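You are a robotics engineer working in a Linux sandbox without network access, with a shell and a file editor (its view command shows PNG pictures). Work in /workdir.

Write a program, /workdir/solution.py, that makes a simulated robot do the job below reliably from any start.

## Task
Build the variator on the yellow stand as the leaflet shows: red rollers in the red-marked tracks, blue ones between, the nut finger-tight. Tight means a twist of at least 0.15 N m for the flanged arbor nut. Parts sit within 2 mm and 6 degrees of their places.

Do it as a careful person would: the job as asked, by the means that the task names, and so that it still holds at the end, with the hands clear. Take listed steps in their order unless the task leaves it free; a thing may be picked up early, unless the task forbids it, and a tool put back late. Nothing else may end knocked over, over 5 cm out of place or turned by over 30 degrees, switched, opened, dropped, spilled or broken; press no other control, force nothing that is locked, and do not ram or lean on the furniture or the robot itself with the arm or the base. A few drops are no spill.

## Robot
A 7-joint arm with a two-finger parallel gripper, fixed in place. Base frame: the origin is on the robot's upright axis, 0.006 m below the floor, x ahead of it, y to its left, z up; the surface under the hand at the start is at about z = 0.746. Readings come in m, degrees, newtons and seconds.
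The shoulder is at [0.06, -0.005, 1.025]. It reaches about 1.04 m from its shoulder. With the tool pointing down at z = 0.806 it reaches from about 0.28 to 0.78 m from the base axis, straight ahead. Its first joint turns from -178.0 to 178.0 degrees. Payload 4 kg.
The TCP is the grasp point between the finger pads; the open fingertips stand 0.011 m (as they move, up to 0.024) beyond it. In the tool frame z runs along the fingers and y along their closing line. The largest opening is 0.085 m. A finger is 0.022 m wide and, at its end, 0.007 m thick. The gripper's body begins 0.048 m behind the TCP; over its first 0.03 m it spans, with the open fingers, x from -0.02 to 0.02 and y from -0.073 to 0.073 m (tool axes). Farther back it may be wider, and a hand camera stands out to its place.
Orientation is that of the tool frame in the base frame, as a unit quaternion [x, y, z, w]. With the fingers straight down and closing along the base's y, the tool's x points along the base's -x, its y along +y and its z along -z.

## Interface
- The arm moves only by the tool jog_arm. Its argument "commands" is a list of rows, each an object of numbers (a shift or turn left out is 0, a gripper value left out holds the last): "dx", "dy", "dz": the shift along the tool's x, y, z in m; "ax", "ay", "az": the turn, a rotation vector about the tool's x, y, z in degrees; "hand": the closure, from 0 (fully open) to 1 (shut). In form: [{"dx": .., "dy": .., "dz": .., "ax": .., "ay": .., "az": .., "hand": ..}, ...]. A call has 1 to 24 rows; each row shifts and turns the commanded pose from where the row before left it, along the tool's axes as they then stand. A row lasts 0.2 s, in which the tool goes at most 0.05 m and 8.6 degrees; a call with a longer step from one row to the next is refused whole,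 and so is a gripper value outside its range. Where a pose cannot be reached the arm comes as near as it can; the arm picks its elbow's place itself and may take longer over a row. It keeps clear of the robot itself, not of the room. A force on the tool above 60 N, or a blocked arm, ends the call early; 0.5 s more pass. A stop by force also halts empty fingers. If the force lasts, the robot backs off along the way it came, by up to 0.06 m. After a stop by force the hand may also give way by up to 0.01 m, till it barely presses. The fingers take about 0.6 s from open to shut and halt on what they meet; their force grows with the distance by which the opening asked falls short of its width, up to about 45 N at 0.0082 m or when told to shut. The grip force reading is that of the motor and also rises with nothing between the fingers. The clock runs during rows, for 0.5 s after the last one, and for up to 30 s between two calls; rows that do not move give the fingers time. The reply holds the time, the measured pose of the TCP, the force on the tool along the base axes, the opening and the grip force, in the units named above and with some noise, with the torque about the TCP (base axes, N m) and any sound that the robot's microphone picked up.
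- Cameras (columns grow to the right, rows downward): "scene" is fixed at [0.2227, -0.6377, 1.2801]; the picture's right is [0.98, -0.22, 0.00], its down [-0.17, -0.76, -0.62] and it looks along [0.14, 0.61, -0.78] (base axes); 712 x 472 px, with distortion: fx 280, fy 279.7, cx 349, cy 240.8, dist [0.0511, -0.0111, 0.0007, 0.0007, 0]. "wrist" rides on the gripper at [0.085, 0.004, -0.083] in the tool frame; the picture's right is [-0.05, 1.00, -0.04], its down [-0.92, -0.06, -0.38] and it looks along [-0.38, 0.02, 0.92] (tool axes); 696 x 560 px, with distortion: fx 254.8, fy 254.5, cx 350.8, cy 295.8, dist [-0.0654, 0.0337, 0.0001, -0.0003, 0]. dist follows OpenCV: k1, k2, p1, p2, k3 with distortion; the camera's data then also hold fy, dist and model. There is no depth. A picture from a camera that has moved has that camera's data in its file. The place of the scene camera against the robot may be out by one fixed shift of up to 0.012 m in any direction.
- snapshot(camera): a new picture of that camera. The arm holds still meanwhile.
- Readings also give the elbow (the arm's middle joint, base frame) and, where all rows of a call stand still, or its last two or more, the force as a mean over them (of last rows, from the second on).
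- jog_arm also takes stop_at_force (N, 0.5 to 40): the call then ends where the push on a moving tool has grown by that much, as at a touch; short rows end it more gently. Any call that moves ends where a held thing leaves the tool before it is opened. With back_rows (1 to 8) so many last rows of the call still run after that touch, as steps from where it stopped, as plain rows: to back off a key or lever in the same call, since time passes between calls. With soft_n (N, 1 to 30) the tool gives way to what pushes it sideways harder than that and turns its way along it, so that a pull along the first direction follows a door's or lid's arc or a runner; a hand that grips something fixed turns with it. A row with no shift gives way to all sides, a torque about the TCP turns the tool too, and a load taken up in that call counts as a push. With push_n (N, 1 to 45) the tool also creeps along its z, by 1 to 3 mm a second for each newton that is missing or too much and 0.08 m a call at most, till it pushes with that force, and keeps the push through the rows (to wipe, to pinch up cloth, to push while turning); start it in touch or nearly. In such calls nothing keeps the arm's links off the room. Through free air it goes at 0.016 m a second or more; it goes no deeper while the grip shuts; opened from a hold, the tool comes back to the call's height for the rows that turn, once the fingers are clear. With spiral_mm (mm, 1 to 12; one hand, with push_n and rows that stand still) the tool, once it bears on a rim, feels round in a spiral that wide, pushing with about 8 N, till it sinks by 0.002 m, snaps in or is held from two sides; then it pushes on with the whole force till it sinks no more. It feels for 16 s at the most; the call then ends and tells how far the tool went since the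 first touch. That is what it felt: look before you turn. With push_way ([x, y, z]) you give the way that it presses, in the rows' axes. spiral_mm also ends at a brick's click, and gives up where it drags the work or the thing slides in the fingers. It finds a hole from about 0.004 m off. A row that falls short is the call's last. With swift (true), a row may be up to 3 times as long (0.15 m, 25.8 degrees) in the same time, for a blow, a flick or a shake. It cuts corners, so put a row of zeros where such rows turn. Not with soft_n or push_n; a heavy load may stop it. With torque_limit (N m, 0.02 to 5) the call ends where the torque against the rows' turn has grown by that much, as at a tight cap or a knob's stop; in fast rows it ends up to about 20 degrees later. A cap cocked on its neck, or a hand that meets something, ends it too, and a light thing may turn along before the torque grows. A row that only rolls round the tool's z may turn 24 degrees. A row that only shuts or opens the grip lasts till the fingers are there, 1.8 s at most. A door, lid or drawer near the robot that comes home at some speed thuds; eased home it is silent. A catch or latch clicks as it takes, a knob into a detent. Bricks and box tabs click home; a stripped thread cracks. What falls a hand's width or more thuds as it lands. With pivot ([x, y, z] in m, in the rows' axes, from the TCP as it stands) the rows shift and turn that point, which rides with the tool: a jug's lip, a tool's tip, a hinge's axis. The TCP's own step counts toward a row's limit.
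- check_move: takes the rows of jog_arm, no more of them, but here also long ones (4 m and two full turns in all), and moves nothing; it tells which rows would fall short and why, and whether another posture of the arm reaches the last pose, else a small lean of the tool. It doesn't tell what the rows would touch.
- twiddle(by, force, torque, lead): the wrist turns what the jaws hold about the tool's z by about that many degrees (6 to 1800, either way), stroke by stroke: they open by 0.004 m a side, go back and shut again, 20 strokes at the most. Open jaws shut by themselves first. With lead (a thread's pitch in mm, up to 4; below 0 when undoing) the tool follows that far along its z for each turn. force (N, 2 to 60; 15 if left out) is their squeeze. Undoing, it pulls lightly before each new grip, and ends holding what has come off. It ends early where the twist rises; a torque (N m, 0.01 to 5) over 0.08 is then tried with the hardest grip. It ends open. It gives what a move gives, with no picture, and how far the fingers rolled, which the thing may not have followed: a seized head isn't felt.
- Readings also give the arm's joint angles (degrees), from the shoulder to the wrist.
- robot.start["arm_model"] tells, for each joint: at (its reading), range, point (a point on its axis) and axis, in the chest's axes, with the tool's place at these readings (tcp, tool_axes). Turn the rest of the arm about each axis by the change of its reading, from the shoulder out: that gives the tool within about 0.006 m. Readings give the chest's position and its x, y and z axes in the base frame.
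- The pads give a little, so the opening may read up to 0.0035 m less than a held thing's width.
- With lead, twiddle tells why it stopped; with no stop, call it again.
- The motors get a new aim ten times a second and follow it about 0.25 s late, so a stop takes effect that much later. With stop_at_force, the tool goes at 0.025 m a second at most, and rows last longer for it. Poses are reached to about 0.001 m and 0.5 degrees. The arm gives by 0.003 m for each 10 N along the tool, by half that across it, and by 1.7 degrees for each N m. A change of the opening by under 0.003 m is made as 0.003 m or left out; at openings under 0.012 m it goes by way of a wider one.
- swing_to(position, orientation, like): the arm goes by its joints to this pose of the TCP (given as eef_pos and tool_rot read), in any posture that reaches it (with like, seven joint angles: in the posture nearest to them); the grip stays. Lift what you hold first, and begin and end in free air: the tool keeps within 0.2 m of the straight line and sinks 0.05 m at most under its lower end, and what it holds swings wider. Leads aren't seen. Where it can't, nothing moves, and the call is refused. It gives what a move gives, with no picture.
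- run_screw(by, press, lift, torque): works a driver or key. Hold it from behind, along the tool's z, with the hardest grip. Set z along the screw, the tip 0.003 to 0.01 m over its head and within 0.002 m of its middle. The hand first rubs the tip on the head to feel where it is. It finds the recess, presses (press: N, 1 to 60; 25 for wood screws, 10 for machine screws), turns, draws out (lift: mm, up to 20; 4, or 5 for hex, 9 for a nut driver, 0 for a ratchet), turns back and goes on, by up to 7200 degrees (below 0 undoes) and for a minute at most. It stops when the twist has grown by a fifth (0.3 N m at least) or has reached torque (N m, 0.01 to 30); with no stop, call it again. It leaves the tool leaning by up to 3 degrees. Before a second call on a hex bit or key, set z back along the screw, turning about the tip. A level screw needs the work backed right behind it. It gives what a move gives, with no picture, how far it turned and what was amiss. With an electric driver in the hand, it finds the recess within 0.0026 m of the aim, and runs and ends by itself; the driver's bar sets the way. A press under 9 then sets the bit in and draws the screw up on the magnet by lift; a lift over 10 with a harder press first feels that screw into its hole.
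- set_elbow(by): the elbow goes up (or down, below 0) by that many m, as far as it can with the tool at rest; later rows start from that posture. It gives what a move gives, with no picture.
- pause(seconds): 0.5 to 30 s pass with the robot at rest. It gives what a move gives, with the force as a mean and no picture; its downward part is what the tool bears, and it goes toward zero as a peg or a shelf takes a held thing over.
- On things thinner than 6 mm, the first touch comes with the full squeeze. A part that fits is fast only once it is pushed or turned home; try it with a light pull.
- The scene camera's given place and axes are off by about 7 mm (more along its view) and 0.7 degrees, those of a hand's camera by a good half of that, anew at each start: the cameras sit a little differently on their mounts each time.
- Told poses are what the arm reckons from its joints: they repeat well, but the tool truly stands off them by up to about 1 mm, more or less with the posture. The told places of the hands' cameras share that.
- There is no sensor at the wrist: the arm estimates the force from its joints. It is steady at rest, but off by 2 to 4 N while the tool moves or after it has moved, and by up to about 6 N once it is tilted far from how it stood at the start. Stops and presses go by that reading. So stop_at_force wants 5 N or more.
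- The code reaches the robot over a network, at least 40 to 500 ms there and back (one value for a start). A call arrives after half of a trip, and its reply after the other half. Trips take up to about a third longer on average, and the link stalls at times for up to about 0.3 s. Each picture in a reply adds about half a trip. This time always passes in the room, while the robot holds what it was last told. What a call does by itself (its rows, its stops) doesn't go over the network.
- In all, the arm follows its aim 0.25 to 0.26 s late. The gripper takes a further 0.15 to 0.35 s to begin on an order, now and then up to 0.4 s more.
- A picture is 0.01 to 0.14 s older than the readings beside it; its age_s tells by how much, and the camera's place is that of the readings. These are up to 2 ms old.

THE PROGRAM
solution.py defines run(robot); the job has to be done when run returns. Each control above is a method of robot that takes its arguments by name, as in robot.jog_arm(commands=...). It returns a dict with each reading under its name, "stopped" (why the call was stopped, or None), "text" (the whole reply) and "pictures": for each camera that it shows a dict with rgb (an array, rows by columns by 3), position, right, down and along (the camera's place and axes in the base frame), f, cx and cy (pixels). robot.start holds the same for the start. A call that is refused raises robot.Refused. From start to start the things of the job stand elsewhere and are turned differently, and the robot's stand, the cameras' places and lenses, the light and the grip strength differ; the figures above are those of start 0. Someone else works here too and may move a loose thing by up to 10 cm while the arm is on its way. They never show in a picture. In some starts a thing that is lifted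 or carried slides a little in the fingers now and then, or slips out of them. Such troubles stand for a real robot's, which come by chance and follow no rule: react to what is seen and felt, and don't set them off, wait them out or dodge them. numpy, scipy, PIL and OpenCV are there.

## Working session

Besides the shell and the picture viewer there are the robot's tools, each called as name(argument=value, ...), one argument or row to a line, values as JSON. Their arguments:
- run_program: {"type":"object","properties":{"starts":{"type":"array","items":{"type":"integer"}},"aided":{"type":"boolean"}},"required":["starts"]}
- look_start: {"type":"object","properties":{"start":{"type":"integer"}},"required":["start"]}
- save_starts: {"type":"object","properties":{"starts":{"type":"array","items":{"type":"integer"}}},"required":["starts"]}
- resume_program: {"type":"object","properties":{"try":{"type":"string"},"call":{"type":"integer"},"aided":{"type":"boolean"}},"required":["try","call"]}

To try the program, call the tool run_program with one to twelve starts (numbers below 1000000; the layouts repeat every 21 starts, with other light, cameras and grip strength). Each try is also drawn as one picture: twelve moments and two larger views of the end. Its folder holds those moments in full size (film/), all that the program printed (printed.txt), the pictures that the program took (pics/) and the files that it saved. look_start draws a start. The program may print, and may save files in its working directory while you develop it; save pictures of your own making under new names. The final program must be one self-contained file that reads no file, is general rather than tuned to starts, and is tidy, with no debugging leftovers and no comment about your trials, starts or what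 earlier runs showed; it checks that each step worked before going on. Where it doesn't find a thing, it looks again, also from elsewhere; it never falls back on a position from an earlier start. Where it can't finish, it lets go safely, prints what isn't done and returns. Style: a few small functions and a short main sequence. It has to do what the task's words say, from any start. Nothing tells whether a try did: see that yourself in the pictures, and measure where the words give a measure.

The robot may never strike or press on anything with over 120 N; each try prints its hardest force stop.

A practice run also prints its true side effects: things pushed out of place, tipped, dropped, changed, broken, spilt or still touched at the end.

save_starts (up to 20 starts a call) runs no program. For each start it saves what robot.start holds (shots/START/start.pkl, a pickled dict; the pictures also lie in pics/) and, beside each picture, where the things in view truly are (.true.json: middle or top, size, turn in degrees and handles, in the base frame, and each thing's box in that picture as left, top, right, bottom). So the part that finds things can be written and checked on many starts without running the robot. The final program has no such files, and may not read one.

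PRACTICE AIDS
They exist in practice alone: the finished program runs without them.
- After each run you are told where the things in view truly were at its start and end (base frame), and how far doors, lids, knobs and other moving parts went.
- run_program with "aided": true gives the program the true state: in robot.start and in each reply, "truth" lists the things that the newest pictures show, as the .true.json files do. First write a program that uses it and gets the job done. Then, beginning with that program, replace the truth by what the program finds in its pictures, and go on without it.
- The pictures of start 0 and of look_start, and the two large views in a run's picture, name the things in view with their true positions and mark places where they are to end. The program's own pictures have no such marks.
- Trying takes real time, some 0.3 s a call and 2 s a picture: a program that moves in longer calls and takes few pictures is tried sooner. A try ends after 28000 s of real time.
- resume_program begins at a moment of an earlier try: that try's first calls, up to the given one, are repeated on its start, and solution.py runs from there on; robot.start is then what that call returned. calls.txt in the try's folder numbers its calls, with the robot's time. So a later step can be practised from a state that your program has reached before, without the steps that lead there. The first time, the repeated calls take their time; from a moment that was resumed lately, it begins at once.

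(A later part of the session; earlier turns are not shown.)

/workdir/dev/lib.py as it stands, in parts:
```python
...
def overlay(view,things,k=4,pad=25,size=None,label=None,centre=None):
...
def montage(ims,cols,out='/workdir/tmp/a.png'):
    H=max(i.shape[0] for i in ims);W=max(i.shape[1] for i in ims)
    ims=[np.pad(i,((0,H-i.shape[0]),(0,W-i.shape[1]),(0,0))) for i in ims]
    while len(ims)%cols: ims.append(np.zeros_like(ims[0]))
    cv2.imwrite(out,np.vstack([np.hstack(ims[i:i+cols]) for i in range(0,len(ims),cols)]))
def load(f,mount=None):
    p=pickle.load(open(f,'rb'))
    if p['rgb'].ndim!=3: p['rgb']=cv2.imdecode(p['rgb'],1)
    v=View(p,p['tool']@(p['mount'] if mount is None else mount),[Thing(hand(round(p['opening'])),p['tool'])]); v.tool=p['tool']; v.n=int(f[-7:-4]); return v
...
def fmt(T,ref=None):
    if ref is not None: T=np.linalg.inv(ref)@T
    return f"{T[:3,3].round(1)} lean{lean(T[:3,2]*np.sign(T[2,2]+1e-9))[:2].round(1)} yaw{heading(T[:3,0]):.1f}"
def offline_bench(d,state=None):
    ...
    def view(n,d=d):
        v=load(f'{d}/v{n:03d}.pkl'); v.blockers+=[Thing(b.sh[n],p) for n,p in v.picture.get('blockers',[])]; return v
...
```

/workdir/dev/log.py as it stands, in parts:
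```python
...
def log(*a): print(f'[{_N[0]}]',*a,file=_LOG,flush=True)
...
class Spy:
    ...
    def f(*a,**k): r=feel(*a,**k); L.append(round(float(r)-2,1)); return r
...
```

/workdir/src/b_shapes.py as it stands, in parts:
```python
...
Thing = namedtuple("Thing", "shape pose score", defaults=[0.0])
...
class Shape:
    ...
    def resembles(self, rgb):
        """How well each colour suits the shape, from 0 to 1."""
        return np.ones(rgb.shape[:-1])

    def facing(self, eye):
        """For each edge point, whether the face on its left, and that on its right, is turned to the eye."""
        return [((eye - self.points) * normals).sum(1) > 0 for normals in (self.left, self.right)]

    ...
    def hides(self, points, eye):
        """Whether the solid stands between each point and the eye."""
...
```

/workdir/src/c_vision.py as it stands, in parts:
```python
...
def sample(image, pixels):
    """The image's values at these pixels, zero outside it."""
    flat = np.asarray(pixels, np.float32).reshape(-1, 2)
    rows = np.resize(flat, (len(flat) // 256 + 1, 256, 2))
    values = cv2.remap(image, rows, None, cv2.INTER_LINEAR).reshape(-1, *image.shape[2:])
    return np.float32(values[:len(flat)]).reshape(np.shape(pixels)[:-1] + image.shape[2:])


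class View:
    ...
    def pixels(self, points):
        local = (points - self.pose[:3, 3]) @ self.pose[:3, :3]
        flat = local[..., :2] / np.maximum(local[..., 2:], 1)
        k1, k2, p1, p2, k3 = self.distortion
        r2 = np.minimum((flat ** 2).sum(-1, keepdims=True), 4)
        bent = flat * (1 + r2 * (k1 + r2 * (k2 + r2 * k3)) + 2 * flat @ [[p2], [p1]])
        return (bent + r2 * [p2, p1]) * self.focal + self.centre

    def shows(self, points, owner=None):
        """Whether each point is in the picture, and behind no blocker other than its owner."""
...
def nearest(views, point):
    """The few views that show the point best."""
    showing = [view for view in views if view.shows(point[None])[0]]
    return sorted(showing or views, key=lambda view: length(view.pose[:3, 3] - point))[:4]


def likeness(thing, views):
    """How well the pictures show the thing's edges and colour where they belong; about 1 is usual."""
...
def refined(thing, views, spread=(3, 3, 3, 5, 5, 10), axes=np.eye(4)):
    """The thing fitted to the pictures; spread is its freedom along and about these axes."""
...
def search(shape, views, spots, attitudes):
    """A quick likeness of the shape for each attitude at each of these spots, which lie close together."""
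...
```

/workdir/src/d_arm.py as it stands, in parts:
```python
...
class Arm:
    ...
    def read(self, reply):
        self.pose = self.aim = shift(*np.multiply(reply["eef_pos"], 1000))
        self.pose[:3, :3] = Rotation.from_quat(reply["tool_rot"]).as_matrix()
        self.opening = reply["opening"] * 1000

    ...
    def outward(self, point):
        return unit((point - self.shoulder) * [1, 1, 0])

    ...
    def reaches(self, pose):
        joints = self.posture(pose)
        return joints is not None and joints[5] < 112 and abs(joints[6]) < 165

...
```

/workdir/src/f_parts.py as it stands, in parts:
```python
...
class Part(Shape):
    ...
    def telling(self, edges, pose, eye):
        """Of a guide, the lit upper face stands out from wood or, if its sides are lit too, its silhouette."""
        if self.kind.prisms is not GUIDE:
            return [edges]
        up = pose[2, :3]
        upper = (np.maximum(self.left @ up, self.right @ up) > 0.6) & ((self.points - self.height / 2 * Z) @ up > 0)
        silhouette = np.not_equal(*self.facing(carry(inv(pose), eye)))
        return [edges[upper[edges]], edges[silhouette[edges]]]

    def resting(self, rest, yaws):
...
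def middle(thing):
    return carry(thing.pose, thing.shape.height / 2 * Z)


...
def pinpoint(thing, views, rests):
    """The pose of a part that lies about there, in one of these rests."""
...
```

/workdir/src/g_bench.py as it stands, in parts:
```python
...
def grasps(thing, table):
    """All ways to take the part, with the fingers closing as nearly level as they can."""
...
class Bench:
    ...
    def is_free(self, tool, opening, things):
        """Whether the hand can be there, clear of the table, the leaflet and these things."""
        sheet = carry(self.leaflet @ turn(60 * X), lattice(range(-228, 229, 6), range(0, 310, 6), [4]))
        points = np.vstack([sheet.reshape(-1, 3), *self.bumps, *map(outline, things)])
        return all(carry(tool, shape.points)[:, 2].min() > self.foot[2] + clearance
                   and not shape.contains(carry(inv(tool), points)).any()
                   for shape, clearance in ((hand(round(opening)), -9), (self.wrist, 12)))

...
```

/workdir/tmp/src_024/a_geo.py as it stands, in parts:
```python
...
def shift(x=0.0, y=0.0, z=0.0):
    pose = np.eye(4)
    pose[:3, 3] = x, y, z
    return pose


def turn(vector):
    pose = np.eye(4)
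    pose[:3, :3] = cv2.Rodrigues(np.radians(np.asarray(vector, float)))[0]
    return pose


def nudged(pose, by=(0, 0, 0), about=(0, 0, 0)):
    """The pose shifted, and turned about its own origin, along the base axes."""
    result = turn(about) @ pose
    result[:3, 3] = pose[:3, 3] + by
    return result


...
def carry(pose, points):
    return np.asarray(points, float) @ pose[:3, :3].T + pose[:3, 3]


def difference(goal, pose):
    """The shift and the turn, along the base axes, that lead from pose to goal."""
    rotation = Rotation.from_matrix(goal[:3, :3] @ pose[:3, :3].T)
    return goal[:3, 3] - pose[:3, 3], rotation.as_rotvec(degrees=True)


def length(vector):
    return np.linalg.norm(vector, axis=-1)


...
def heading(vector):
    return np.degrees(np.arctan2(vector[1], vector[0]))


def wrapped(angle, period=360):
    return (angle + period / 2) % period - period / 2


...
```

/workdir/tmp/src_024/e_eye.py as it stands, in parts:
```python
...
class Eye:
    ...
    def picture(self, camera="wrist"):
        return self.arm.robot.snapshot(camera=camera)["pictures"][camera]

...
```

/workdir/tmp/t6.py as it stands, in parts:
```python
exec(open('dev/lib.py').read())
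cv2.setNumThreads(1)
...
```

```bash
cd /workdir; for s in 67 69 70 72; do python3 dev/sum.py 027_start$s | cut -c1-150 | head -42; done
```

```text
== 027_start67
   k 0.988 stand 543
   slide guide: [371] grasp slide guide 0.84 [ 124.3 -565.7 16.7] r569 t0 truth[-0.4 -0.6 0.1] t0 | tilt 0 yaw -65 w 15.8 0s
   [399] grasp slide guide 1.08 [ 251.1 -760.2 7.2] r784 t0 truth[-0. 0.2 -0.4] t0 | tilt 15 yaw -20 w 11.3 0s
   [401] TROUBLE something is in the way of the fingers
   [401] TROUBLE there is no way to take it
   [401] grasp slide guide 1.08 [ 251.1 -760.2 7.2] r784 t0 truth[-0. 0.2 -0.4] t0 | tilt 15 yaw -20 w 11.3 0s
   [409] grasp slide guide 1.04 [ 251.2 -760.1 7.3] r784 t0 truth[-0. 0.2 -0.4] t0 | tilt 15 yaw -20 w 11.3 0s
   [413] TROUBLE it cannot be built in as it is held
   [413] LAY_DOWN
   [420] grasp slide guide 0.00 [ 445.7 -538.6 7.6] r663 t0 truth[-26.5 -86. -76. ] t0 | tilt -20 yaw 84 w 15.8 0s
   [428] grasp slide guide 1.04 [ 444.8 -538.3 7.5] r662 t0 truth[ 1. 0.4 -0.6] t0 | tilt -25 yaw 85 w 15.8 0s
   collar: [456] grasp collar 0.75 [ 360.3 -585.7 5.3] r658 t0 truth[ 0.5 -0.5 -1.3] t0 | tilt -0 yaw -0 w 25.7 0s
   [465] hold [-0.1 0.2 0.1] [ 0.1 -2.2 -0. ] 0.60 truth[ 1.4 0.1 -2.1] t0
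   nut: [532] END cpu 166 mem 327 spin -8.0 | The variator is built and its nut is tight.
== 027_start69
   k 0.99 stand 597
   finned face: [50] insert [17.3, 8.1, -1.9]
   red roller: [206] grasp red roller 1.19 [ 311.2 -762.2 9.4] r802 t0 truth[ 1.2 -0.9 2.3] t90 | tilt -30 yaw -126 w 17.4 3s
   [214] grasp red roller 1.07 [ 313.3 -764.3 6.1] r805 t0 truth[ 1.8 0.6 -2. ] t90 | tilt -30 yaw -124 w 17.4 1s
   [218] TROUBLE it cannot be built in as it is held
   [218] LAY_DOWN
   [219] REFUSED swing_to it found no way there; nothing moved
   [226] grasp red roller 0.00 [ 300.9 -428.9 15.4] r492 t90 truth[ 60.2 -74.4 -55.1] t14 | tilt 0 yaw -14 w 13.9 0s
   [231] TROUBLE it is not where it was seen
   [231] SEEK
   [239] look_for red roller 5s 0.90 [ 318. -422. 8.] t0
   [246] grasp red roller 1.19 [ 320.9 -421.6 6.9] r496 t0 truth[ 0.9 0.2 -0.4] t90 | tilt -30 yaw -85 w 17.4 2s
   [250] TROUBLE it cannot be built in as it is held
   [250] LAY_DOWN
   [257] grasp red roller 0.00 [ 301.3 -428.5 15.9] r492 t90 truth[ -1.5 -19.7 9.2] t90 | tilt 0 yaw -14 w 13.9 0s
   slide guide: [461] insert [10.0, 10.4, 10.5, 10.0, 10.1, 10.3, 10.3, 10.2, -1.2]
   [514] insert [11.8, 11.5, 11.6, 11.4, 11.1, 11.2, 11.5, 11.1, 11.3, 11.3, 11.4, 11.1, 11.6, -0.9]
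   nut: [606] END cpu 182 mem 330 spin 6.4 | The variator is built and its nut is tight.
== 027_start70
   k 0.927 stand 615
   finned face: [34] grasp finned face 0.77 [ 676.5 -282.1 21.7] r678 t8 truth[ 0.5 -0.1 1. ] t8 | tilt 2 yaw 30 w 28.2 0s
   [50] insert [25.0, 17.9, -0.0]
   boss: [94] grasp boss 0.84 [ 416.9 -362.4 26. ] r509 t0 truth[-0.2 -0.3 -0.7] t0 | tilt 0 yaw -1 w 22.3 0s
   red roller: [175] TROUBLE it is not where it was seen
   [175] SEEK
   [183] look_for red roller 4s 0.98 [ 184. -606. 17.] t90
   ramp plate: [332] grasp ramp plate 0.84 [ 500.1 -225.8 23.6] r495 t0 truth[ 0.1 0.2 -0.1] t0 | tilt -0 yaw -17 w 38.9 0s
   slide guide: [430] insert [9.2, 8.5, 6.5, 8.4, 5.8, 4.8, 5.5, 5.1, 3.6, 3.1, 3.2, 3.2, 3.8, 3.4, 3.9, 3.8]
   [430] TROUBLE it does not go in
   [430] LAY_DOWN
   [437] grasp slide guide 0.00 [ 285.5 -442.9 6.4] r497 t0 truth[ 83.1 -26.4 -75.5] t0 | tilt -0 yaw 3 w 14.8 0s
   [488] insert [8.4, 8.5, 9.0, 8.6, 9.0, 8.6, 8.8, 8.5, 8.7, 8.7, 9.3, 8.7, 9.0, 9.1, 4.9, 4.8]
   [488] TROUBLE it does not go in
   [488] LAY_DOWN
   [495] grasp slide guide 0.00 [ 287.2 -442.7 6.5] r498 t0 truth[ 92.9 -29.4 -67.3] t0 | tilt 5 yaw 3 w 14.8 0s
   [531] grasp slide guide 1.08 [ 190.6 -859.6 4.7] r869 t0 truth[ 0.5 -1. -2.2] t0 | tilt 45 yaw -37 w 10.6 0s
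   [535] TROUBLE it cannot be built in as it is held
   [535] LAY_DOWN
   [542] grasp slide guide 0.00 [ 286.5 -441.5 5.2] r496 t0 truth[ 41.7 -86.2 -76.5] t0 | tilt -0 yaw -42 w 14.8 0s
   nut: [636] TROUBLE it cannot be built in as it is held
   [636] LAY_DOWN
   [673] END cpu 185 mem 328 spin -8.4 | The variator is built and its nut is tight.
== 027_start72
   k 0.983 stand 636
   boss: [88] TROUBLE it is not where it was seen
   [88] SEEK
   [96] look_for boss 3s MISSING
   [102] look_for boss 13s MISSING
   [118] look_for boss 5s 1.00 [ 574. -131. 28.] t0
   slide guide: [379] TROUBLE it is not where it was seen
   [379] SEEK
   [387] look_for slide guide 93s MISSING
   [393] look_for slide guide 67s MISSING
   [409] look_for slide guide 39s 0.80 [ 415. -442. 16.] t0
   [416] grasp slide guide 0.70 [ 414.4 -441.3 15.8] r566 t0 truth[-0.2 -0.6 0.2] t0 | tilt 0 yaw -28 w 15.7 0s
   [444] grasp slide guide 0.82 [ 467. -512.8 16.4] r655 t0 truth[ 0.2 -0.1 0.7] t0 | tilt 0 yaw -71 w 15.7 0s
   nut: [576] END cpu 381 mem 400 spin 0.8 | The variator is built and its nut is tight.
```

```bash
cd /workdir && python3 dev/sum.py 027_start73 | cut -c1-150 | head -36
```

```text
== 027_start73
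   k 0.979 stand 582
   boss: [95] TEXT jog_arm ['stopped in row 3: the held thing left the tool']
   [95] SEEK
   [103] look_for boss 2s 1.00 [ 543. -240. 28.] t0
   movable face: [147] hold [3. 0.1 5.5] [-0.3 8.6 -2. ] 0.66 truth[-3.7 -0.5 1.1] t0
   [157] insert [41.7, 40.7, 40.0, 40.0, 1.5]
   blue roller: [284] TROUBLE it is not where it was seen
   [284] SEEK
   [292] look_for blue roller 3s 1.01 [ 216. -666. 18.] t90
   slide guide: [389] TEXT swing_to ['heard: thud', 'stopped: the held thing left the tool']
   [389] SEEK
   [396] look_for slide guide 86s MISSING
   [402] look_for slide guide 67s MISSING
   [418] look_for slide guide 224s MISSING
   [418] NOT CONFIRMED [-0. 0.1 -0.1] 0.01 0.00 0.00 truth[ -76.4 -234.9 -69.2] t0
   [418] WEAK 0.53 [ 547. -672. 8.] t180
   [453] grasp slide guide 1.01 [ 350.1 -710.4 15.6] r767 t0 truth[ 1.4 0.5 -0.7] t0 | tilt 25 yaw 63 w 15.7 0s
   [473] TROUBLE there is no way to take it
   [473] TROUBLE there is no way to take it
   [473] TROUBLE there is no way to take it
   [473] TROUBLE there is no way to take it
   [473] TROUBLE there is no way to take it
   [473] TROUBLE there is no way to take it
   [473] SKIPPED slide guide
   nut: [539] TROUBLE it cannot be built in as it is held
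   [539] LAY_DOWN
   [576] END cpu 547 mem 425 spin -29.0 | SKIPPED slide guide
The variator is built and its nut is tight.
```

```bash
cd /workdir && cat > tmp/t7.py <<'E'
import pickle,glob,sys,re,numpy as np
for d in sys.argv[1:]:
    print(d); c=pickle.load(open(d+'/cal.pkl','rb')); sy=np.degrees(np.arctan2(c[2][1,0],c[2][0,0])); on=False
    for l in open(d+'/log.txt'):
        if 'ATTEMPT ramp' in l: on=True
        if 'ATTEMPT collar' in l: break
        if on and re.search(' register| insert| confirm| hold',l):
            n=int(l[1:l.index(']')]); e=''
            if glob.glob(f'{d}/v{n:03d}.pkl'):
                T=pickle.load(open(f'{d}/v{n:03d}.pkl','rb'))['truth']; e=[(t['name'][:4],round((t['yaw']-sy+60)%120-60,1)) for t in T if t['name'][:4] in('mova','notc')]
            print('  ',re.sub(' +',' ',l.strip())[:100],' '.join(f'{a} {b}' for a,b in e))
E
python3 tmp/t7.py runs/027_start69 runs/027_start70
```

```text
runs/027_start69
   [386] register [ 0. -0. 0.1] face [ 0.2 -0.4 0.4] [-0. 0. 0.2] 0.86 spin 0.0 mova 0.2 notc -0.8
   [386] hold [-0. -0.1 0.4] [-0.2 -0.2 0.2] 0.82 truth[ 0. -0. -0.3] t0 mova 0.2 notc -0.8
   [389] insert [-0.7] 
   [397] confirm [ 0. 0. -0.6] 0.85 truth[-0.1 -0.6 0.1] t0 mova 0.2 notc 0.2
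   [414] register [ 0.3 0.1 -0.3] face [-0.1 0.3 -0.1] [-0. 0. -0.2] 0.35 spin -0.2 mova 0.2 notc 0.2
   [417] insert [-2.2] 
   [425] confirm [ 0.4 -1.5 -0.1] 0.06 0.02 0.97 truth[-0.1 0.4 -0.3] t0 mova 0.2 notc 0.2
   [442] register [-0. -0.1 0.4] face [0.4 0.3 0.3] [ 0. -0. 6.2] 0.34 spin 6.0 mova 0.2 notc 0.2
   [461] insert [10.0, 10.4, 10.5, 10.0, 10.1, 10.3, 10.3, 10.2, -1.2] 
   [469] confirm [-1.2 0.6 -0.2] 0.97 truth[-0.4 -0. -0.4] t0 mova 4.2 notc 4.2
   [486] register [-0.1 0.1 -0.4] face [-1.1 -0.1 0.1] [-0. 0. -8.] 0.41 spin -2.0 mova 4.2 notc 4.2
   [514] insert [11.8, 11.5, 11.6, 11.4, 11.1, 11.2, 11.5, 11.1, 11.3, 11.3, 11.4, 11.1, 11.6, -0.9] 
   [522] confirm [ 1.3 0.5 -0.5] 0.91 truth[-0.5 0.6 -0.1] t0 mova -0.8 notc -0.8
runs/027_start70
   [341] register [-0. -0. -0.1] face [-0.4 0.3 0.4] [-0. 0. -1.7] 0.68 spin -2.2 mova -1.9 notc 0.1
   [341] hold [ 0.6 -0. 0. ] [ 0.1 -0. -0.3] 0.72 truth[ 0.8 -0.3 -0.8] t0 mova -1.9 notc 0.1
   [344] insert [-0.9] 
   [352] confirm [-0.3 -0.3 -0.8] 0.71 truth[ 0.5 -0.1 -0.1] t0 mova -1.9 notc -1.9
   [369] register [ 0.3 0.3 -0.3] face [ 0.2 0.2 -0.1] [ 0. -0. 0.1] 0.30 spin -2.1 mova -1.9 notc -1.9
   [372] insert [-2.0] 
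   [380] confirm [-0.7 -0.5 -0.5] 0.07 0.06 0.92 truth[ 0.1 0.1 -0.5] t0 mova -1.9 notc -1.9
   [397] register [-0.2 -0.3 0.5] face [ 0.3 -0.8 0.2] [ 0. -0. 7.4] 0.51 spin 5.4 mova -1.9 notc -1.9
   [430] insert [9.2, 8.5, 6.5, 8.4, 5.8, 4.8, 5.5, 5.1, 3.6, 3.1, 3.2, 3.2, 3.8, 3.4, 3.9, 3.8] 
   [454] register [-0.1 -0. -0.1] face [-0.3 -0.1 0.1] [-0. 0. -9.6] 0.47 spin -4.2 mova -9.9 notc -8.9
   [488] insert [8.4, 8.5, 9.0, 8.6, 9.0, 8.6, 8.8, 8.5, 8.7, 8.7, 9.3, 8.7, 9.0, 9.1, 4.9, 4.8] 
   [512] register [-0. -0. 0.] face [-0.1 0.1 0.1] [ -0. 0. -10.] 0.43 spin -14.3 mova -13.9 notc -13.9
   [515] insert [-2.4] 
   [523] confirm [-0.3 -0.1 -0.4] 0.02 0.93 truth[ 0.4 -0.2 -0.9] t0 mova -13.9 notc -13.9
   [559] register [ 0.1 0.1 -0.3] face [-0.6 0.1 -0.2] [-0. -0. 0.1] 0.66 spin -14.2 mova -13.9 notc -13.9
   [562] insert [-1.2] 
   [570] confirm [ 0.4 0.2 -0.2] 0.83 truth[-0.6 -0.4 -0.9] t0 mova -13.9 notc -13.9
```

```bash
cd /workdir && cat >> dev/lib.py <<'E'
def numbers(d): return sorted(int(f.split('/v')[-1][:-4]) for f in glob.glob(d+'/v*.pkl'))
def state_before(d,n): return max(m for m in (int(f.split('state')[-1][:-4]) for f in glob.glob(d+'/state*.pkl')) if m<n)
def last_views(b,d,n,k): return [b.view(m) for m in [m for m in numbers(d) if m<=n][-k:]]
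E
cat > tmp/t8.py <<'E'
exec(open('dev/lib.py').read())
d='runs/027_start72'
b=offline_bench(d,state_before(d,88)); ims=[]
t=[t for t in b.loose if t.shape.kind.name=='boss'][0]
def rep(t,V):
    s=pinpoint(t,V,t.shape.kind.rests); print(fmt(s.pose),round(s.score,2),np.array([likeness(s,[v]) for v in V]))
    for v in V:
        body=carry(s.pose,s.shape.body); c=sample(v.rgb,v.pixels(body[v.shows(body,s.shape)])); print('  ',v.n,len(c),c.mean(0),s.shape.resembles(c.mean(0)))
        ims.append(overlay(v,s,size=300,pad=12))
rep(t,last_views(b,d,88,1)); rep(t,last_views(b,d,96,3))
b=offline_bench(d,state_before(d,380)); g=b.sh['slide guide']
t=Thing(g,shift(414.4,-441.3,b.foot[2]+9)); rep(t,last_views(b,d,387,3)); rep(t,last_views(b,d,416,2))
montage(ims,5)
E
python3 tmp/t8.py; grep -E "^\[(8[0-9]|37[0-9])\]" runs/027_start72/log.txt | sed 's/ M \[[^]]*\]//' | tr -s ' ' | cut -c1-100
```

```text
[411.6  47.3 778.3] lean[89.9  3.5] yaw-81.7 0.01 [0.01]
   88 40 [212.95 195.12 178.8 ] 1.0
[409.9  40.1 753.9] lean[0. 0.] yaw-0.1 -0.04 [-0.02 -0.08  0.  ]
   92 40 [93.95 88.68 94.43] 0.5275727946442275
   94 40 [169.82 154.45 137.25] 1.0
   96 40 [183.3  167.85 153.4 ] 1.0
[ 414.7 -441.8  748.8] lean[0. 0.] yaw-79.9 0.52 [0.38 0.63 0.38]
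   383 40 [190.05 169.25 153.6 ] 1.0
   385 40 [228.88 212.9  210.15] 1.0
   387 40 [233.15 214.07 205.07] 1.0
[ 414.4 -441.3  748.3] lean[-0.  0.] yaw-79.6 0.7 [0.81 0.58]
   413 40 [219.52 198.68 186.07] 1.0
   416 40 [222.   203.02 188.57] 1.0
[80] jog_arm 2 [ 551.1 -329.1 902. ] F [-0.7, -1.3, -1.0] w 35.1 0.1 q347 [0.7, 65.2, -4.0] t 169.8 
[82] jog_arm 3 [ 464.6 -349.5 901.3] F [-0.1, -0.7, -1.2] w 35.1 0.1 q347 [0.6, 79.7, 3.3] t 171.3 
[83] confirm [0.3 0.8 0.2] 0.87 truth[ 0.1 -0.5 0.1] t0 
[83] ATTEMPT boss
[83] grasp boss 0.97 [412.9 34.6 37.6] r355 t0 | tilt 0 yaw -1 w 23.6 0s
[84] jog_arm 2 [ 464.8 -350.7 940.2] F [0.0, -1.8, -0.1] w 35.1 0.1 q347 [0.9, 75.9, 3.3] t 172.8 
[85] swing_to 0 [349. 74.5 939.4] F [-0.8, 0.9, -0.1] w 35.1 0.1 q347 [-2.5, 121.2, -9.3] t 176.1 
[86] jog_arm 1 [349.2 74.3 939.3] F [-0.8, 0.9, -0.2] w 31.2 0.1 q347 [-2.5, 121.2, -9.2] t 177.1 
[87] jog_arm 3 [349. 73.8 856.1] F [-1.2, 0.0, 1.7] w 31.2 0.0 q347 [-2.3, 128.8, -10.3] t 178.5 
[88] TROUBLE it is not where it was seen
[88] ATTEMPT boss
[88] SEEK
[89] jog_arm 3 [349. 73.9 940. ] F [1.6, -1.4, -0.4] w 31.2 0.2 q347 [-2.7, 120.9, -9.6] t 180.2 
[370] jog_arm 3 [ 467.1 -423.1 905.4] F [-0.8, -1.3, 0.8] w 44.4 0.1 q347 [-0.3, 66.6, 47.7] t 626.4
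[371] confirm [ 0.4 0.4 -0.4] 1.01 truth[-0.2 0.7 0.3] t0 
[371] ATTEMPT slide guide
[371] grasp slide guide 0.76 [ 406.6 -513.3 16.3] r619 t0 | tilt 0 yaw -23 w 15.7 0s
[372] jog_arm 2 [ 466.6 -422.5 940.1] F [0.8, -1.3, -1.4] w 44.4 0.0 q347 [-0.3, 63.5, 47.7] t 628.0
[373] swing_to 0 [ 439.2 -445.7 938.6] F [1.0, -0.4, 0.7] w 44.4 0.0 q347 [2.2, 63.7, -28.3] t 633.5
[374] jog_arm 1 [ 439.4 -445.7 939.7] F [0.6, -2.1, -0.3] w 22.5 0.0 q347 [2.2, 63.6, -28.3] t 635.1
[375] jog_arm 4 [ 439.8 -446.6 835.4] F [-0.6, -0.2, 1.6] w 22.5 0.2 q347 [0.8, 71.7, -28.9] t 636.6
[377] jog_arm 3 [ 406.9 -513.8 825.1] F [-0.6, -1.0, 0.2] w 22.5 0.1 q347 [1.0, 63.3, -22.2] t 639.1
[378] jog_arm 5 {'stop_at_force': 7} [ 406.8 -513.3 801.9] F [-0.2, -1.5, -0.8] w 22.5 0.0 q347 [1.2
[379] TROUBLE it is not where it was seen
[379] ATTEMPT slide guide
[379] SEEK
```

View /workdir/tmp/a.png

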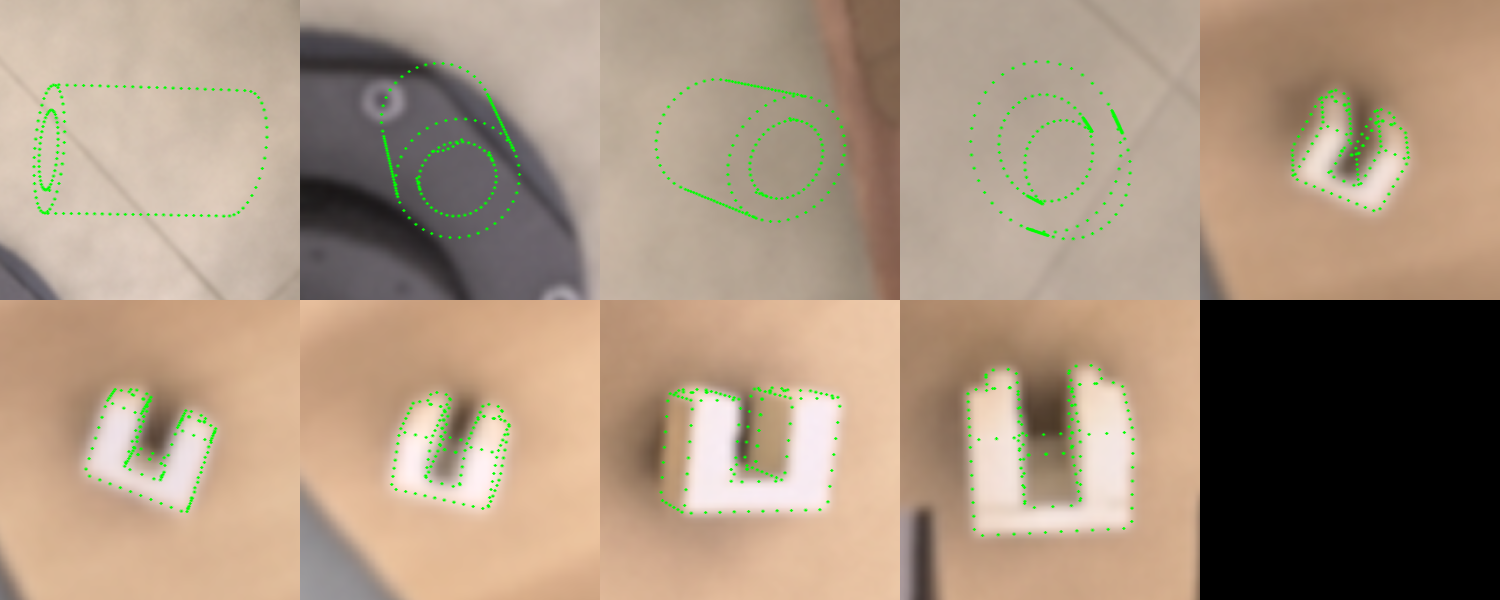

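```bash
cd /workdir && python3 - <<'E'
s=open('src/f_parts.py').read()
s=s.replace('''        up = pose[2, :3]
        upper = (np.maximum(self.left @ up, self.right @ up) > 0.6) & ((self.points - self.height / 2 * Z) @ up > 0)
        silhouette = np.not_equal(*self.facing(carry(inv(pose), eye)))
        return [edges[upper[edges]], edges[silhouette[edges]]]
''','''        up, eye = pose[2, :3], carry(inv(pose), eye)
        upper = (np.maximum(self.left @ up, self.right @ up) > 0.6) & ((self.points - self.height / 2 * Z) @ up > 0)
        rim = edges[np.not_equal(*self.facing(eye))[edges]]
        return [edges[upper[edges]], rim[~self.hides(self.points[rim], 2 * self.points[rim] - eye)]]
''')
open('src/f_parts.py','w').write(s)
E
cat > tmp/t9.py <<'E'
exec(open('dev/lib.py').read())
d='runs/027_start72'
b=offline_bench(d,27); ims=[]
t=[t for t in b.loose if t.shape.kind.name=='boss'][0]
for v in nearest(b.views,middle(t)): print(v.n,likeness(t,[v])); ims.append(overlay(v,t,size=300,pad=30))
d='runs/027_start73'
b=offline_bench(d,473)
t=[t for t in b.loose if 'guide' in t.shape.kind.name][0]
V=nearest(last_views(b,d,418,11),middle(t))
for v in V[:3]:
    ims.append(overlay(v,t,size=300,pad=25)); print(v.n,length(v.pose[:3,3]-middle(t)),[x for x in v.picture['truth'] if 'guide' in x['name'] and x['centre'][0]>.5])
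print(carry(inv(b.leaflet),middle(t)), length((middle(t)-b.arm.shoulder)[:2]))
G=list(grasps(t,b.foot[2])); R=[g for g in G if b.arm.reaches(g.tool) and b.arm.reaches(nudged(g.tool,30*Z))]; F=[g for g in R if b.is_free(g.tool,g.width+7,[t])]
print(len(G),len(R),len(F),[(round(np.degrees(np.arcsin(g.tool[2,0]))),round(wrapped(heading(g.tool[:,0])-heading(b.arm.outward(middle(t)))))) for g in R])
b=offline_bench(d,state_before(d,147)); v=b.view(147); p=b.sh['movable face']
x=[x for x in v.picture['truth'] if 'movable' in x['name']][0]; print(x)
t=Thing(p,shift(*np.array(x['centre'])*1000)@turn(x['yaw']*Z)@shift(z=-p.height/2)); print(likeness(t,[v])); r=refined(t,[v],(1,.3,.3,.5,2,1),v.tool); print(r.score,difference(r.pose,t.pose))
ims.append(overlay(v,r,size=600))
montage(ims,5)
E
python3 tmp/t9.py; grep -E "^\[(13[6-9]|14[0-9]|15[0-9]|16[0-5])\]" runs/027_start73/log.txt | sed 's/ M \[[^]]*\]//; s/q347.*//' | tr -s ' ' | cut -c1-120
```

```text
17 1.0733548962793622
19 0.0
9 0.0
7 0.0
418 367.7261394503803 [{'name': 'slide guide', 'centre': [0.549, -0.673, 0.741], 'size': [0.011, 0.016, 0.014], 'yaw': -64.0, 'tilt': 90, 'foot_top_z': [0.735, 0.746]}]
404 398.788091332269 [{'name': 'slide guide', 'centre': [0.549, -0.673, 0.741], 'size': [0.011, 0.016, 0.014], 'yaw': -64.0, 'tilt': 90, 'foot_top_z': [0.735, 0.746]}]
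416 494.2562475917243 [{'name': 'slide guide', 'centre': [0.549, -0.673, 0.741], 'size': [0.011, 0.016, 0.014], 'yaw': -64.0, 'tilt': 90, 'foot_top_z': [0.735, 0.746]}]
[ 35.23 -14.39   8.47] 829.3225374368757
60 8 0 [(-30, 167), (-25, 167), (-20, 167), (20, -13), (25, -13), (30, -13), (45, -13), (60, -13)]
{'name': 'movable drive face', 'centre': [0.427, -0.452, 0.878], 'size': [0.11, 0.11, 0.038], 'yaw': -149.0, 'tilt': 0, 'foot_top_z': [0.858, 0.898]}
0.5460254592488384
0.9599708736341312 (array([-0.63, -0.99, -0.28]), array([-0.25, -0.01, -0.7 ]))
[136] jog_arm 3 [ 620.8 -331.1 834.2] F [-0.5, 2.7, 1.5] w 40.7 0.0 
[137] jog_arm 5 {'stop_at_force': 7} [ 621.8 -331.5 811.5] F [-0.2, 0.2, 2.1] w 40.7 0.1 
[138] grasp movable face 1.02 [ 620.8 -330.8 27.7] r651 t0 truth[ 0.2 0.1 -1.1] t0 | tilt -0 yaw 11 w 33.9 0s
[139] jog_arm 1 [ 621.3 -331.1 807.9] F [-0.3, 0.8, 2.3] w 40.7 0.1 
[140] jog_arm 7 {'stop_at_force': 7} [ 621.3 -331. 789.5] F [0.3, 1.8, 2.0] w 40.7 0.0 
[141] jog_arm 1 [ 621.4 -331.2 790. ] F [0.3, 1.9, 2.6] w 33.4 25.0 
[142] jog_arm 3 [ 621. -330.6 819.9] F [1.1, 0.1, -2.4] w 33.4 25.0 
[143] jog_arm 4 [ 621.1 -330.3 934.5] F [0.9, 0.3, -2.2] w 33.4 25.1 
[144] swing_to 0 [ 430.9 -393.7 934.7] F [2.5, 0.5, -2.5] w 33.4 25.2 
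[146] jog_arm 4 [ 426.7 -453.2 912.6] F [0.7, 0.2, -1.8] w 33.4 24.7 
[147] register [ 0. 0. -0.2]
[147] hold [3. 0.1 5.5] [-0.3 8.6 -2. ] 0.66 truth[-3.7 -0.5 1.1] t0
[148] jog_arm 2 [ 426. -455.6 912. ] F [2.0, 0.5, -1.4] w 33.4 24.6 
[149] jog_arm 24 {'stop_at_force': 7} [ 426.4 -455.5 881. ] F [0.7, 0.6, 0.2] w 33.4 25.2 
[150] jog_arm 1 [ 427.3 -455.8 884.4] F [1.1, -0.4, -3.4] w 33.4 24.8 
[151] jog_arm 24 {'stop_at_force': 7} [ 426.8 -456. 880. ] F [0.8, -0.3, -2.5] w 33.4 25.5 
[152] jog_arm 1 [ 427.8 -455.5 884.7] F [0.0, 0.8, -2.8] w 33.4 24.8 
[153] jog_arm 24 {'stop_at_force': 7} [ 427.3 -455.8 879.3] F [1.7, 1.1, 0.1] w 33.4 24.5 
[154] jog_arm 1 [ 427.3 -455.1 883.2] F [1.8, -0.1, -3.7] w 33.4 25.1 
[155] jog_arm 23 {'stop_at_force': 7} [ 427.2 -454.9 879.3] F [1.0, 0.1, -1.6] w 33.4 24.6 
[156] jog_arm 1 [ 427.5 -457.4 883.3] F [1.1, 2.1, -4.4] w 33.4 25.2 
[157] jog_arm 23 {'stop_at_force': 7} [ 426.8 -456.8 840.8] F [1.1, 0.8, 0.1] w 33.4 25.3 
[157] insert [41.7, 40.7, 40.0, 40.0, 1.5]
[158] jog_arm 1 [ 426.9 -456.8 841.1] F [1.3, 0.7, 2.0] w 37.2 0.1 
[159] jog_arm 3 [ 427.2 -456.5 865.9] F [0.6, -0.5, -1.8] w 37.2 0.0 
[161] jog_arm 2 [ 427.8 -456.7 919.2] F [1.3, 0.4, -1.4] w 37.2 0.0 
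[162] jog_arm 2 [ 465.5 -415. 928.8] F [-0.7, 0.0, -0.5] w 37.2 0.1 
[164] jog_arm 3 [ 400.6 -353.9 929.3] F [1.2, 0.4, 1.1] w 37.2 0.1 
[165] confirm [0.5 0.4 0. ] 0.99 truth[0.2 0.3 1.3] t0 
[165] ATTEMPT red roller
[165] grasp red roller 1.07 [ 396. -617.9 17.9] r703 t90 | tilt 0 yaw 45 w 13.7 0s
```

View /workdir/tmp/a.png

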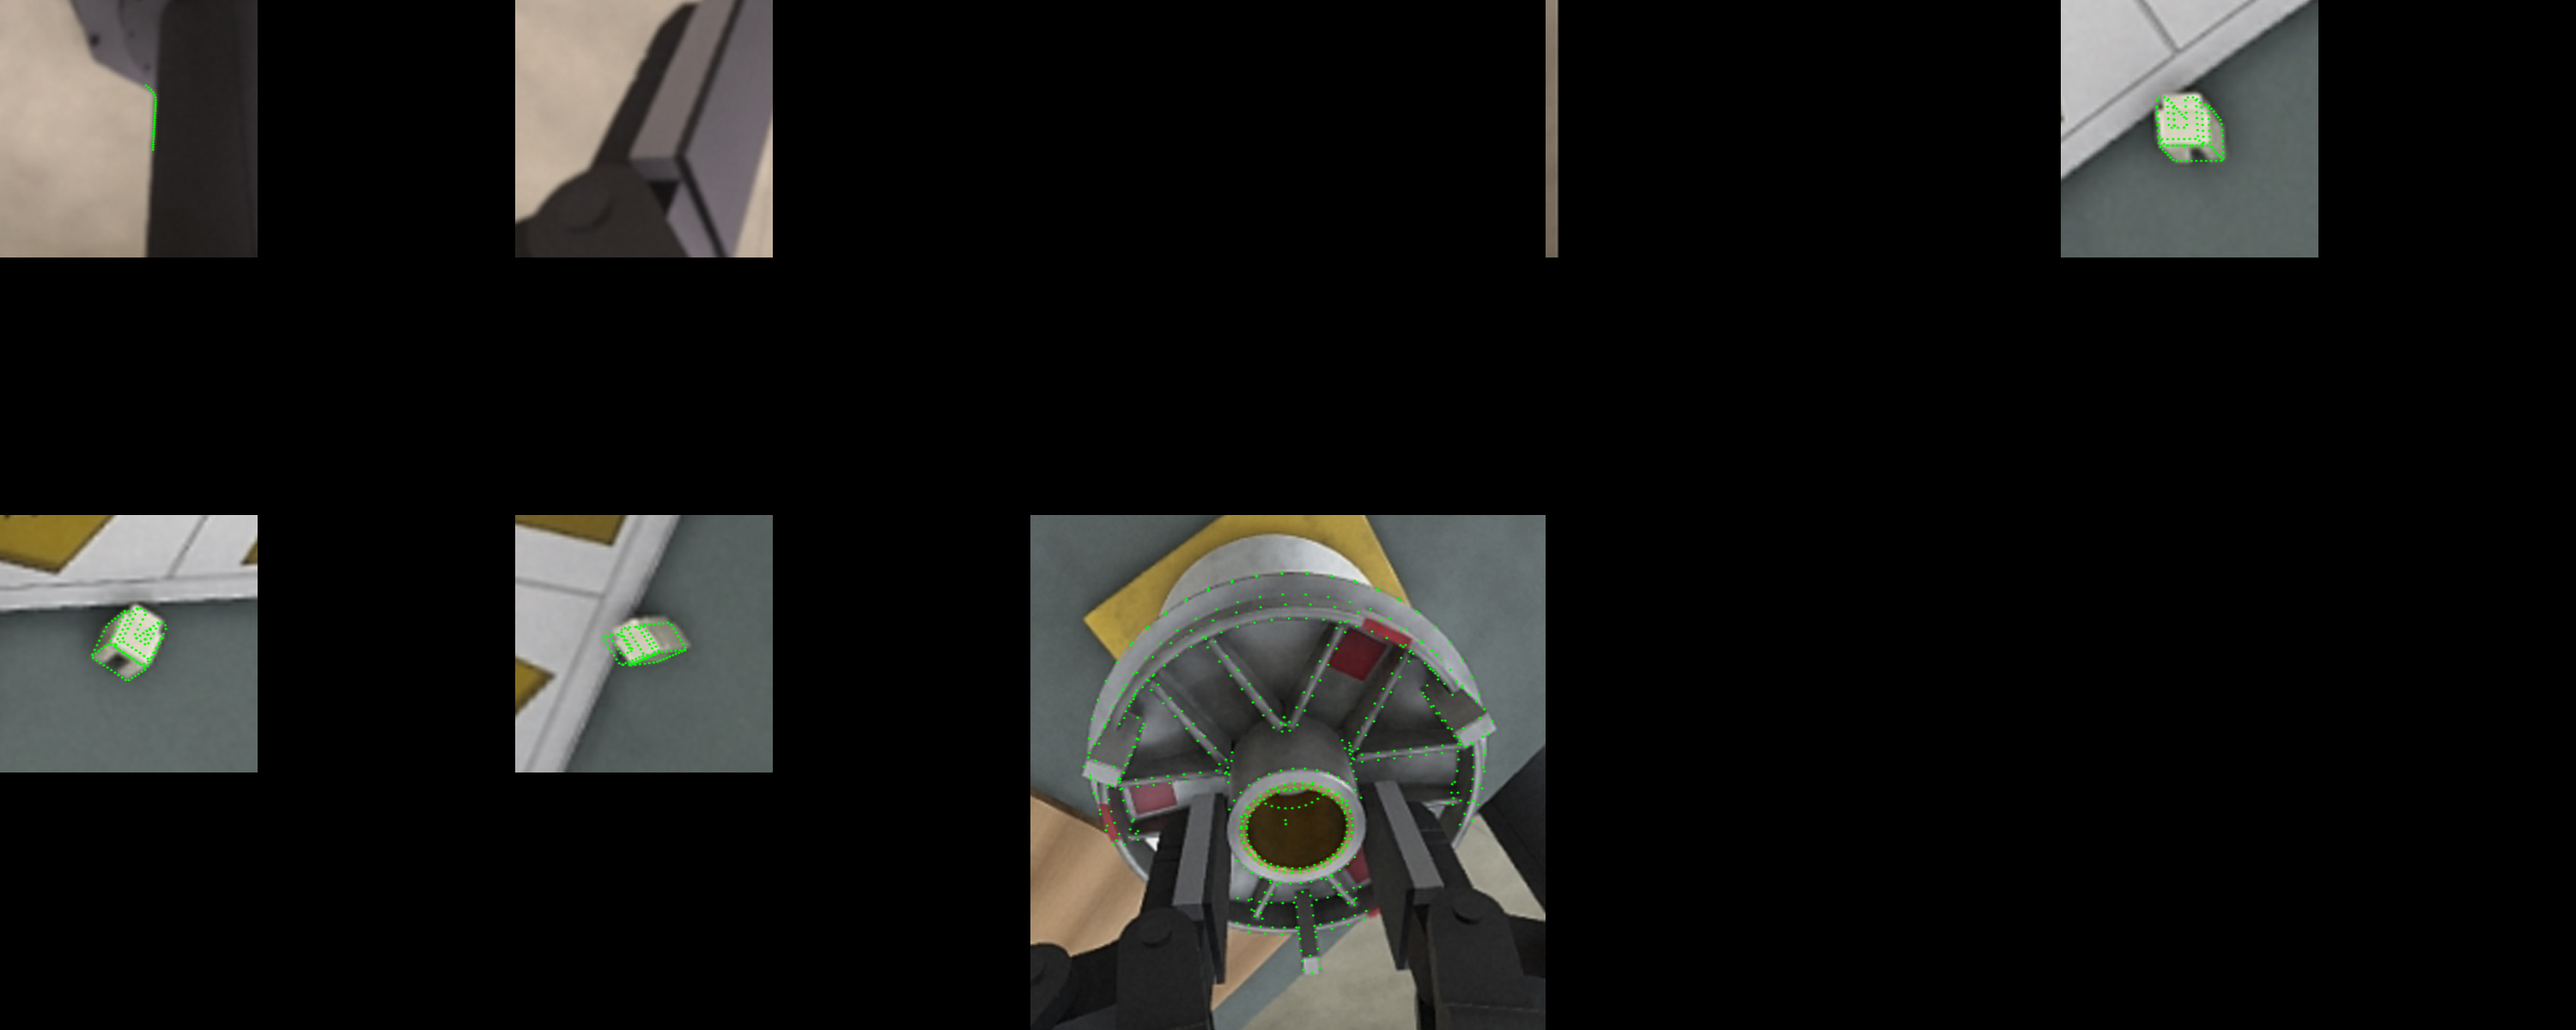

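```bash
cd /workdir && for f in runs/01[5-9]*/log.txt runs/02*/log.txt; do grep -v '^\[[0-9]*\]     ' $f | tr -s ' ' | python3 -c "
import sys,re,numpy as np
p=''
for l in sys.stdin:
    if 'ATTEMPT' in l: p=l.split()[2]
    if ' hold ' in l and 'truth' in l:
        V=[np.array(x.split(),float) for x in re.findall(r'\[([-\d. ]+)\]',l)][1:]
        if len(V)>2 and np.abs(V[0]+V[2]).max()>2.3: print('$f'[5:-8],p,(V[0]+V[2]).round(1),l.strip())
"; done
```

```text
023_start1 shim [ 1.4 -0.9 -3.9] [72] hold [-2.4 0. -0.2] [ 0. 1.5 -0. ] 0.86 truth[ 3.8 -0.9 -3.7] t4
024_start4 collar [ 0.2  0.5 -2.9] [480] hold [-1. 0.2 0. ] [ 0.1 -2.4 0. ] 0.46 truth[ 1.2 0.3 -2.9] t0
027_start73 movable [-0.7 -0.4  6.6] [147] hold [3. 0.1 5.5] [-0.3 8.6 -2. ] 0.66 truth[-3.7 -0.5 1.1] t0
```

```bash
cd /workdir && for f in runs/01[5-9]*/log.txt runs/02[0-47]*/log.txt; do python3 - $f <<'E'
import sys,re
L=[re.sub(' +',' ',l.strip()) for l in open(sys.argv[1])]
p=''
def pos(l): return re.search(r'\[ ?([-\d.]+ +[-\d.]+ +[-\d.]+) ?\]',l)[1]+' t'+re.search(r' t ([\d.]+)',l)[1]
for i,l in enumerate(L):
    if 'ATTEMPT' in l: p=l.split()[2]
    if 'TEXT' in l and 'left the tool' in l:
        M=[x for x in L[:i] if ' F [' in x][-4:]
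        nxt=[x for x in L[i:] if 'look_for' in x][:1]
        print(sys.argv[1][5:-8],p,l.split()[2],' > '.join(map(pos,M[1:])),'|',nxt and nxt[0][-32:])
E
done
```

```text
019_start3 finned jog_arm 672.5 -316.7 804.6 t107.8 > 672.6 -316.7 804.8 t109.5 > 672.7 -316.5 834.9 t111.1 | .8 758.2] lean[-0. 0.] yaw-3.5 1
019_start3 finned swing_to 672. -315.9 833.5 t141.1 > 668.3 -314.1 949. t142.9 > 623.9 -362.1 955.8 t144.8 | 78.4] lean[-15.4 16.2] yaw-6.9 1
023_start3 finned jog_arm 671.8 -316.4 804.2 t108.9 > 671.7 -316.5 805.1 t110.6 > 672.2 -316. 835.4 t112.1 | 6.4 758.2] lean[0. 0.] yaw-3.0 1
023_start3 red jog_arm 304.6 -632.4 790. t435.8 > 305.1 -632.6 790.1 t437.3 > 304.5 -632.3 819.9 t439.1 | 66. ] lean[47.2 76.6] yaw-30.2 1
024_start4 shim jog_arm 453.7 -543. 756.1 t224.9 > 453.9 -543.1 756. t225.7 > 453.9 -544.4 759.1 t227.2 | shim 2s 1.02 [ 454. -543. 1.] t0
024_start6 shim jog_arm 315.5 -399.7 765.2 t253.6 > 315.5 -399.7 765.2 t254.5 > 316.6 -401.8 768.1 t256.3 | ler 3s 0.72 [ 309. -764. 6.] t90
024_start7 shim jog_arm 201. -440.6 771.7 t232.7 > 201.1 -440.6 771.6 t233.5 > 200.5 -442.6 774.3 t235.5 | er 5s 0.96 [ 191. -671. 15.] t90
024_start9 boss jog_arm 608.1 -83.2 791.8 t362.5 > 608.5 -83.3 791.9 t363.9 > 607.9 -83.3 822.8 t365.4 |  boss 2s 1.01 [608. -84. 27.] t0
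024_start9 red swing_to 303.4 -437.6 809.5 t579.5 > 303.6 -438.5 939.2 t581.4 > 303.8 -438.7 938.8 t582.3 | ler 4s 0.59 [ 266. -439. 3.] t90
024_start9 blue jog_arm 427.8 -574. 779.3 t775.2 > 427.8 -574.2 808.9 t776.6 > 427.7 -574.5 938.6 t778.6 | er 5s 1.08 [ 427. -576. 17.] t90
024_start9 ramp jog_arm 652. -12. 785. t906.4 > 651.9 -12. 785. t907.8 > 651.5 -12. 815.3 t909.3 | plate 6s 0.98 [650. -12. 25.] t0
024_start9 ramp jog_arm 650.3 -12.4 785.3 t943.4 > 650.4 -12.4 785.6 t944.8 > 650.4 -11.7 815.8 t946.5 | plate 6s 1.00 [651. -13. 25.] t0
027_start73 boss jog_arm 541.6 -239.5 786.1 t187.9 > 541.6 -239.6 786.2 t189.3 > 542.3 -240. 817.1 t190.6 | oss 2s 1.00 [ 543. -240. 28.] t0
027_start73 slide swing_to 376.7 -590.9 804.7 t665.5 > 376.1 -590.9 933.6 t667.2 > 399. -545.7 936.2 t668.9 | look_for slide guide 86s MISSING
```

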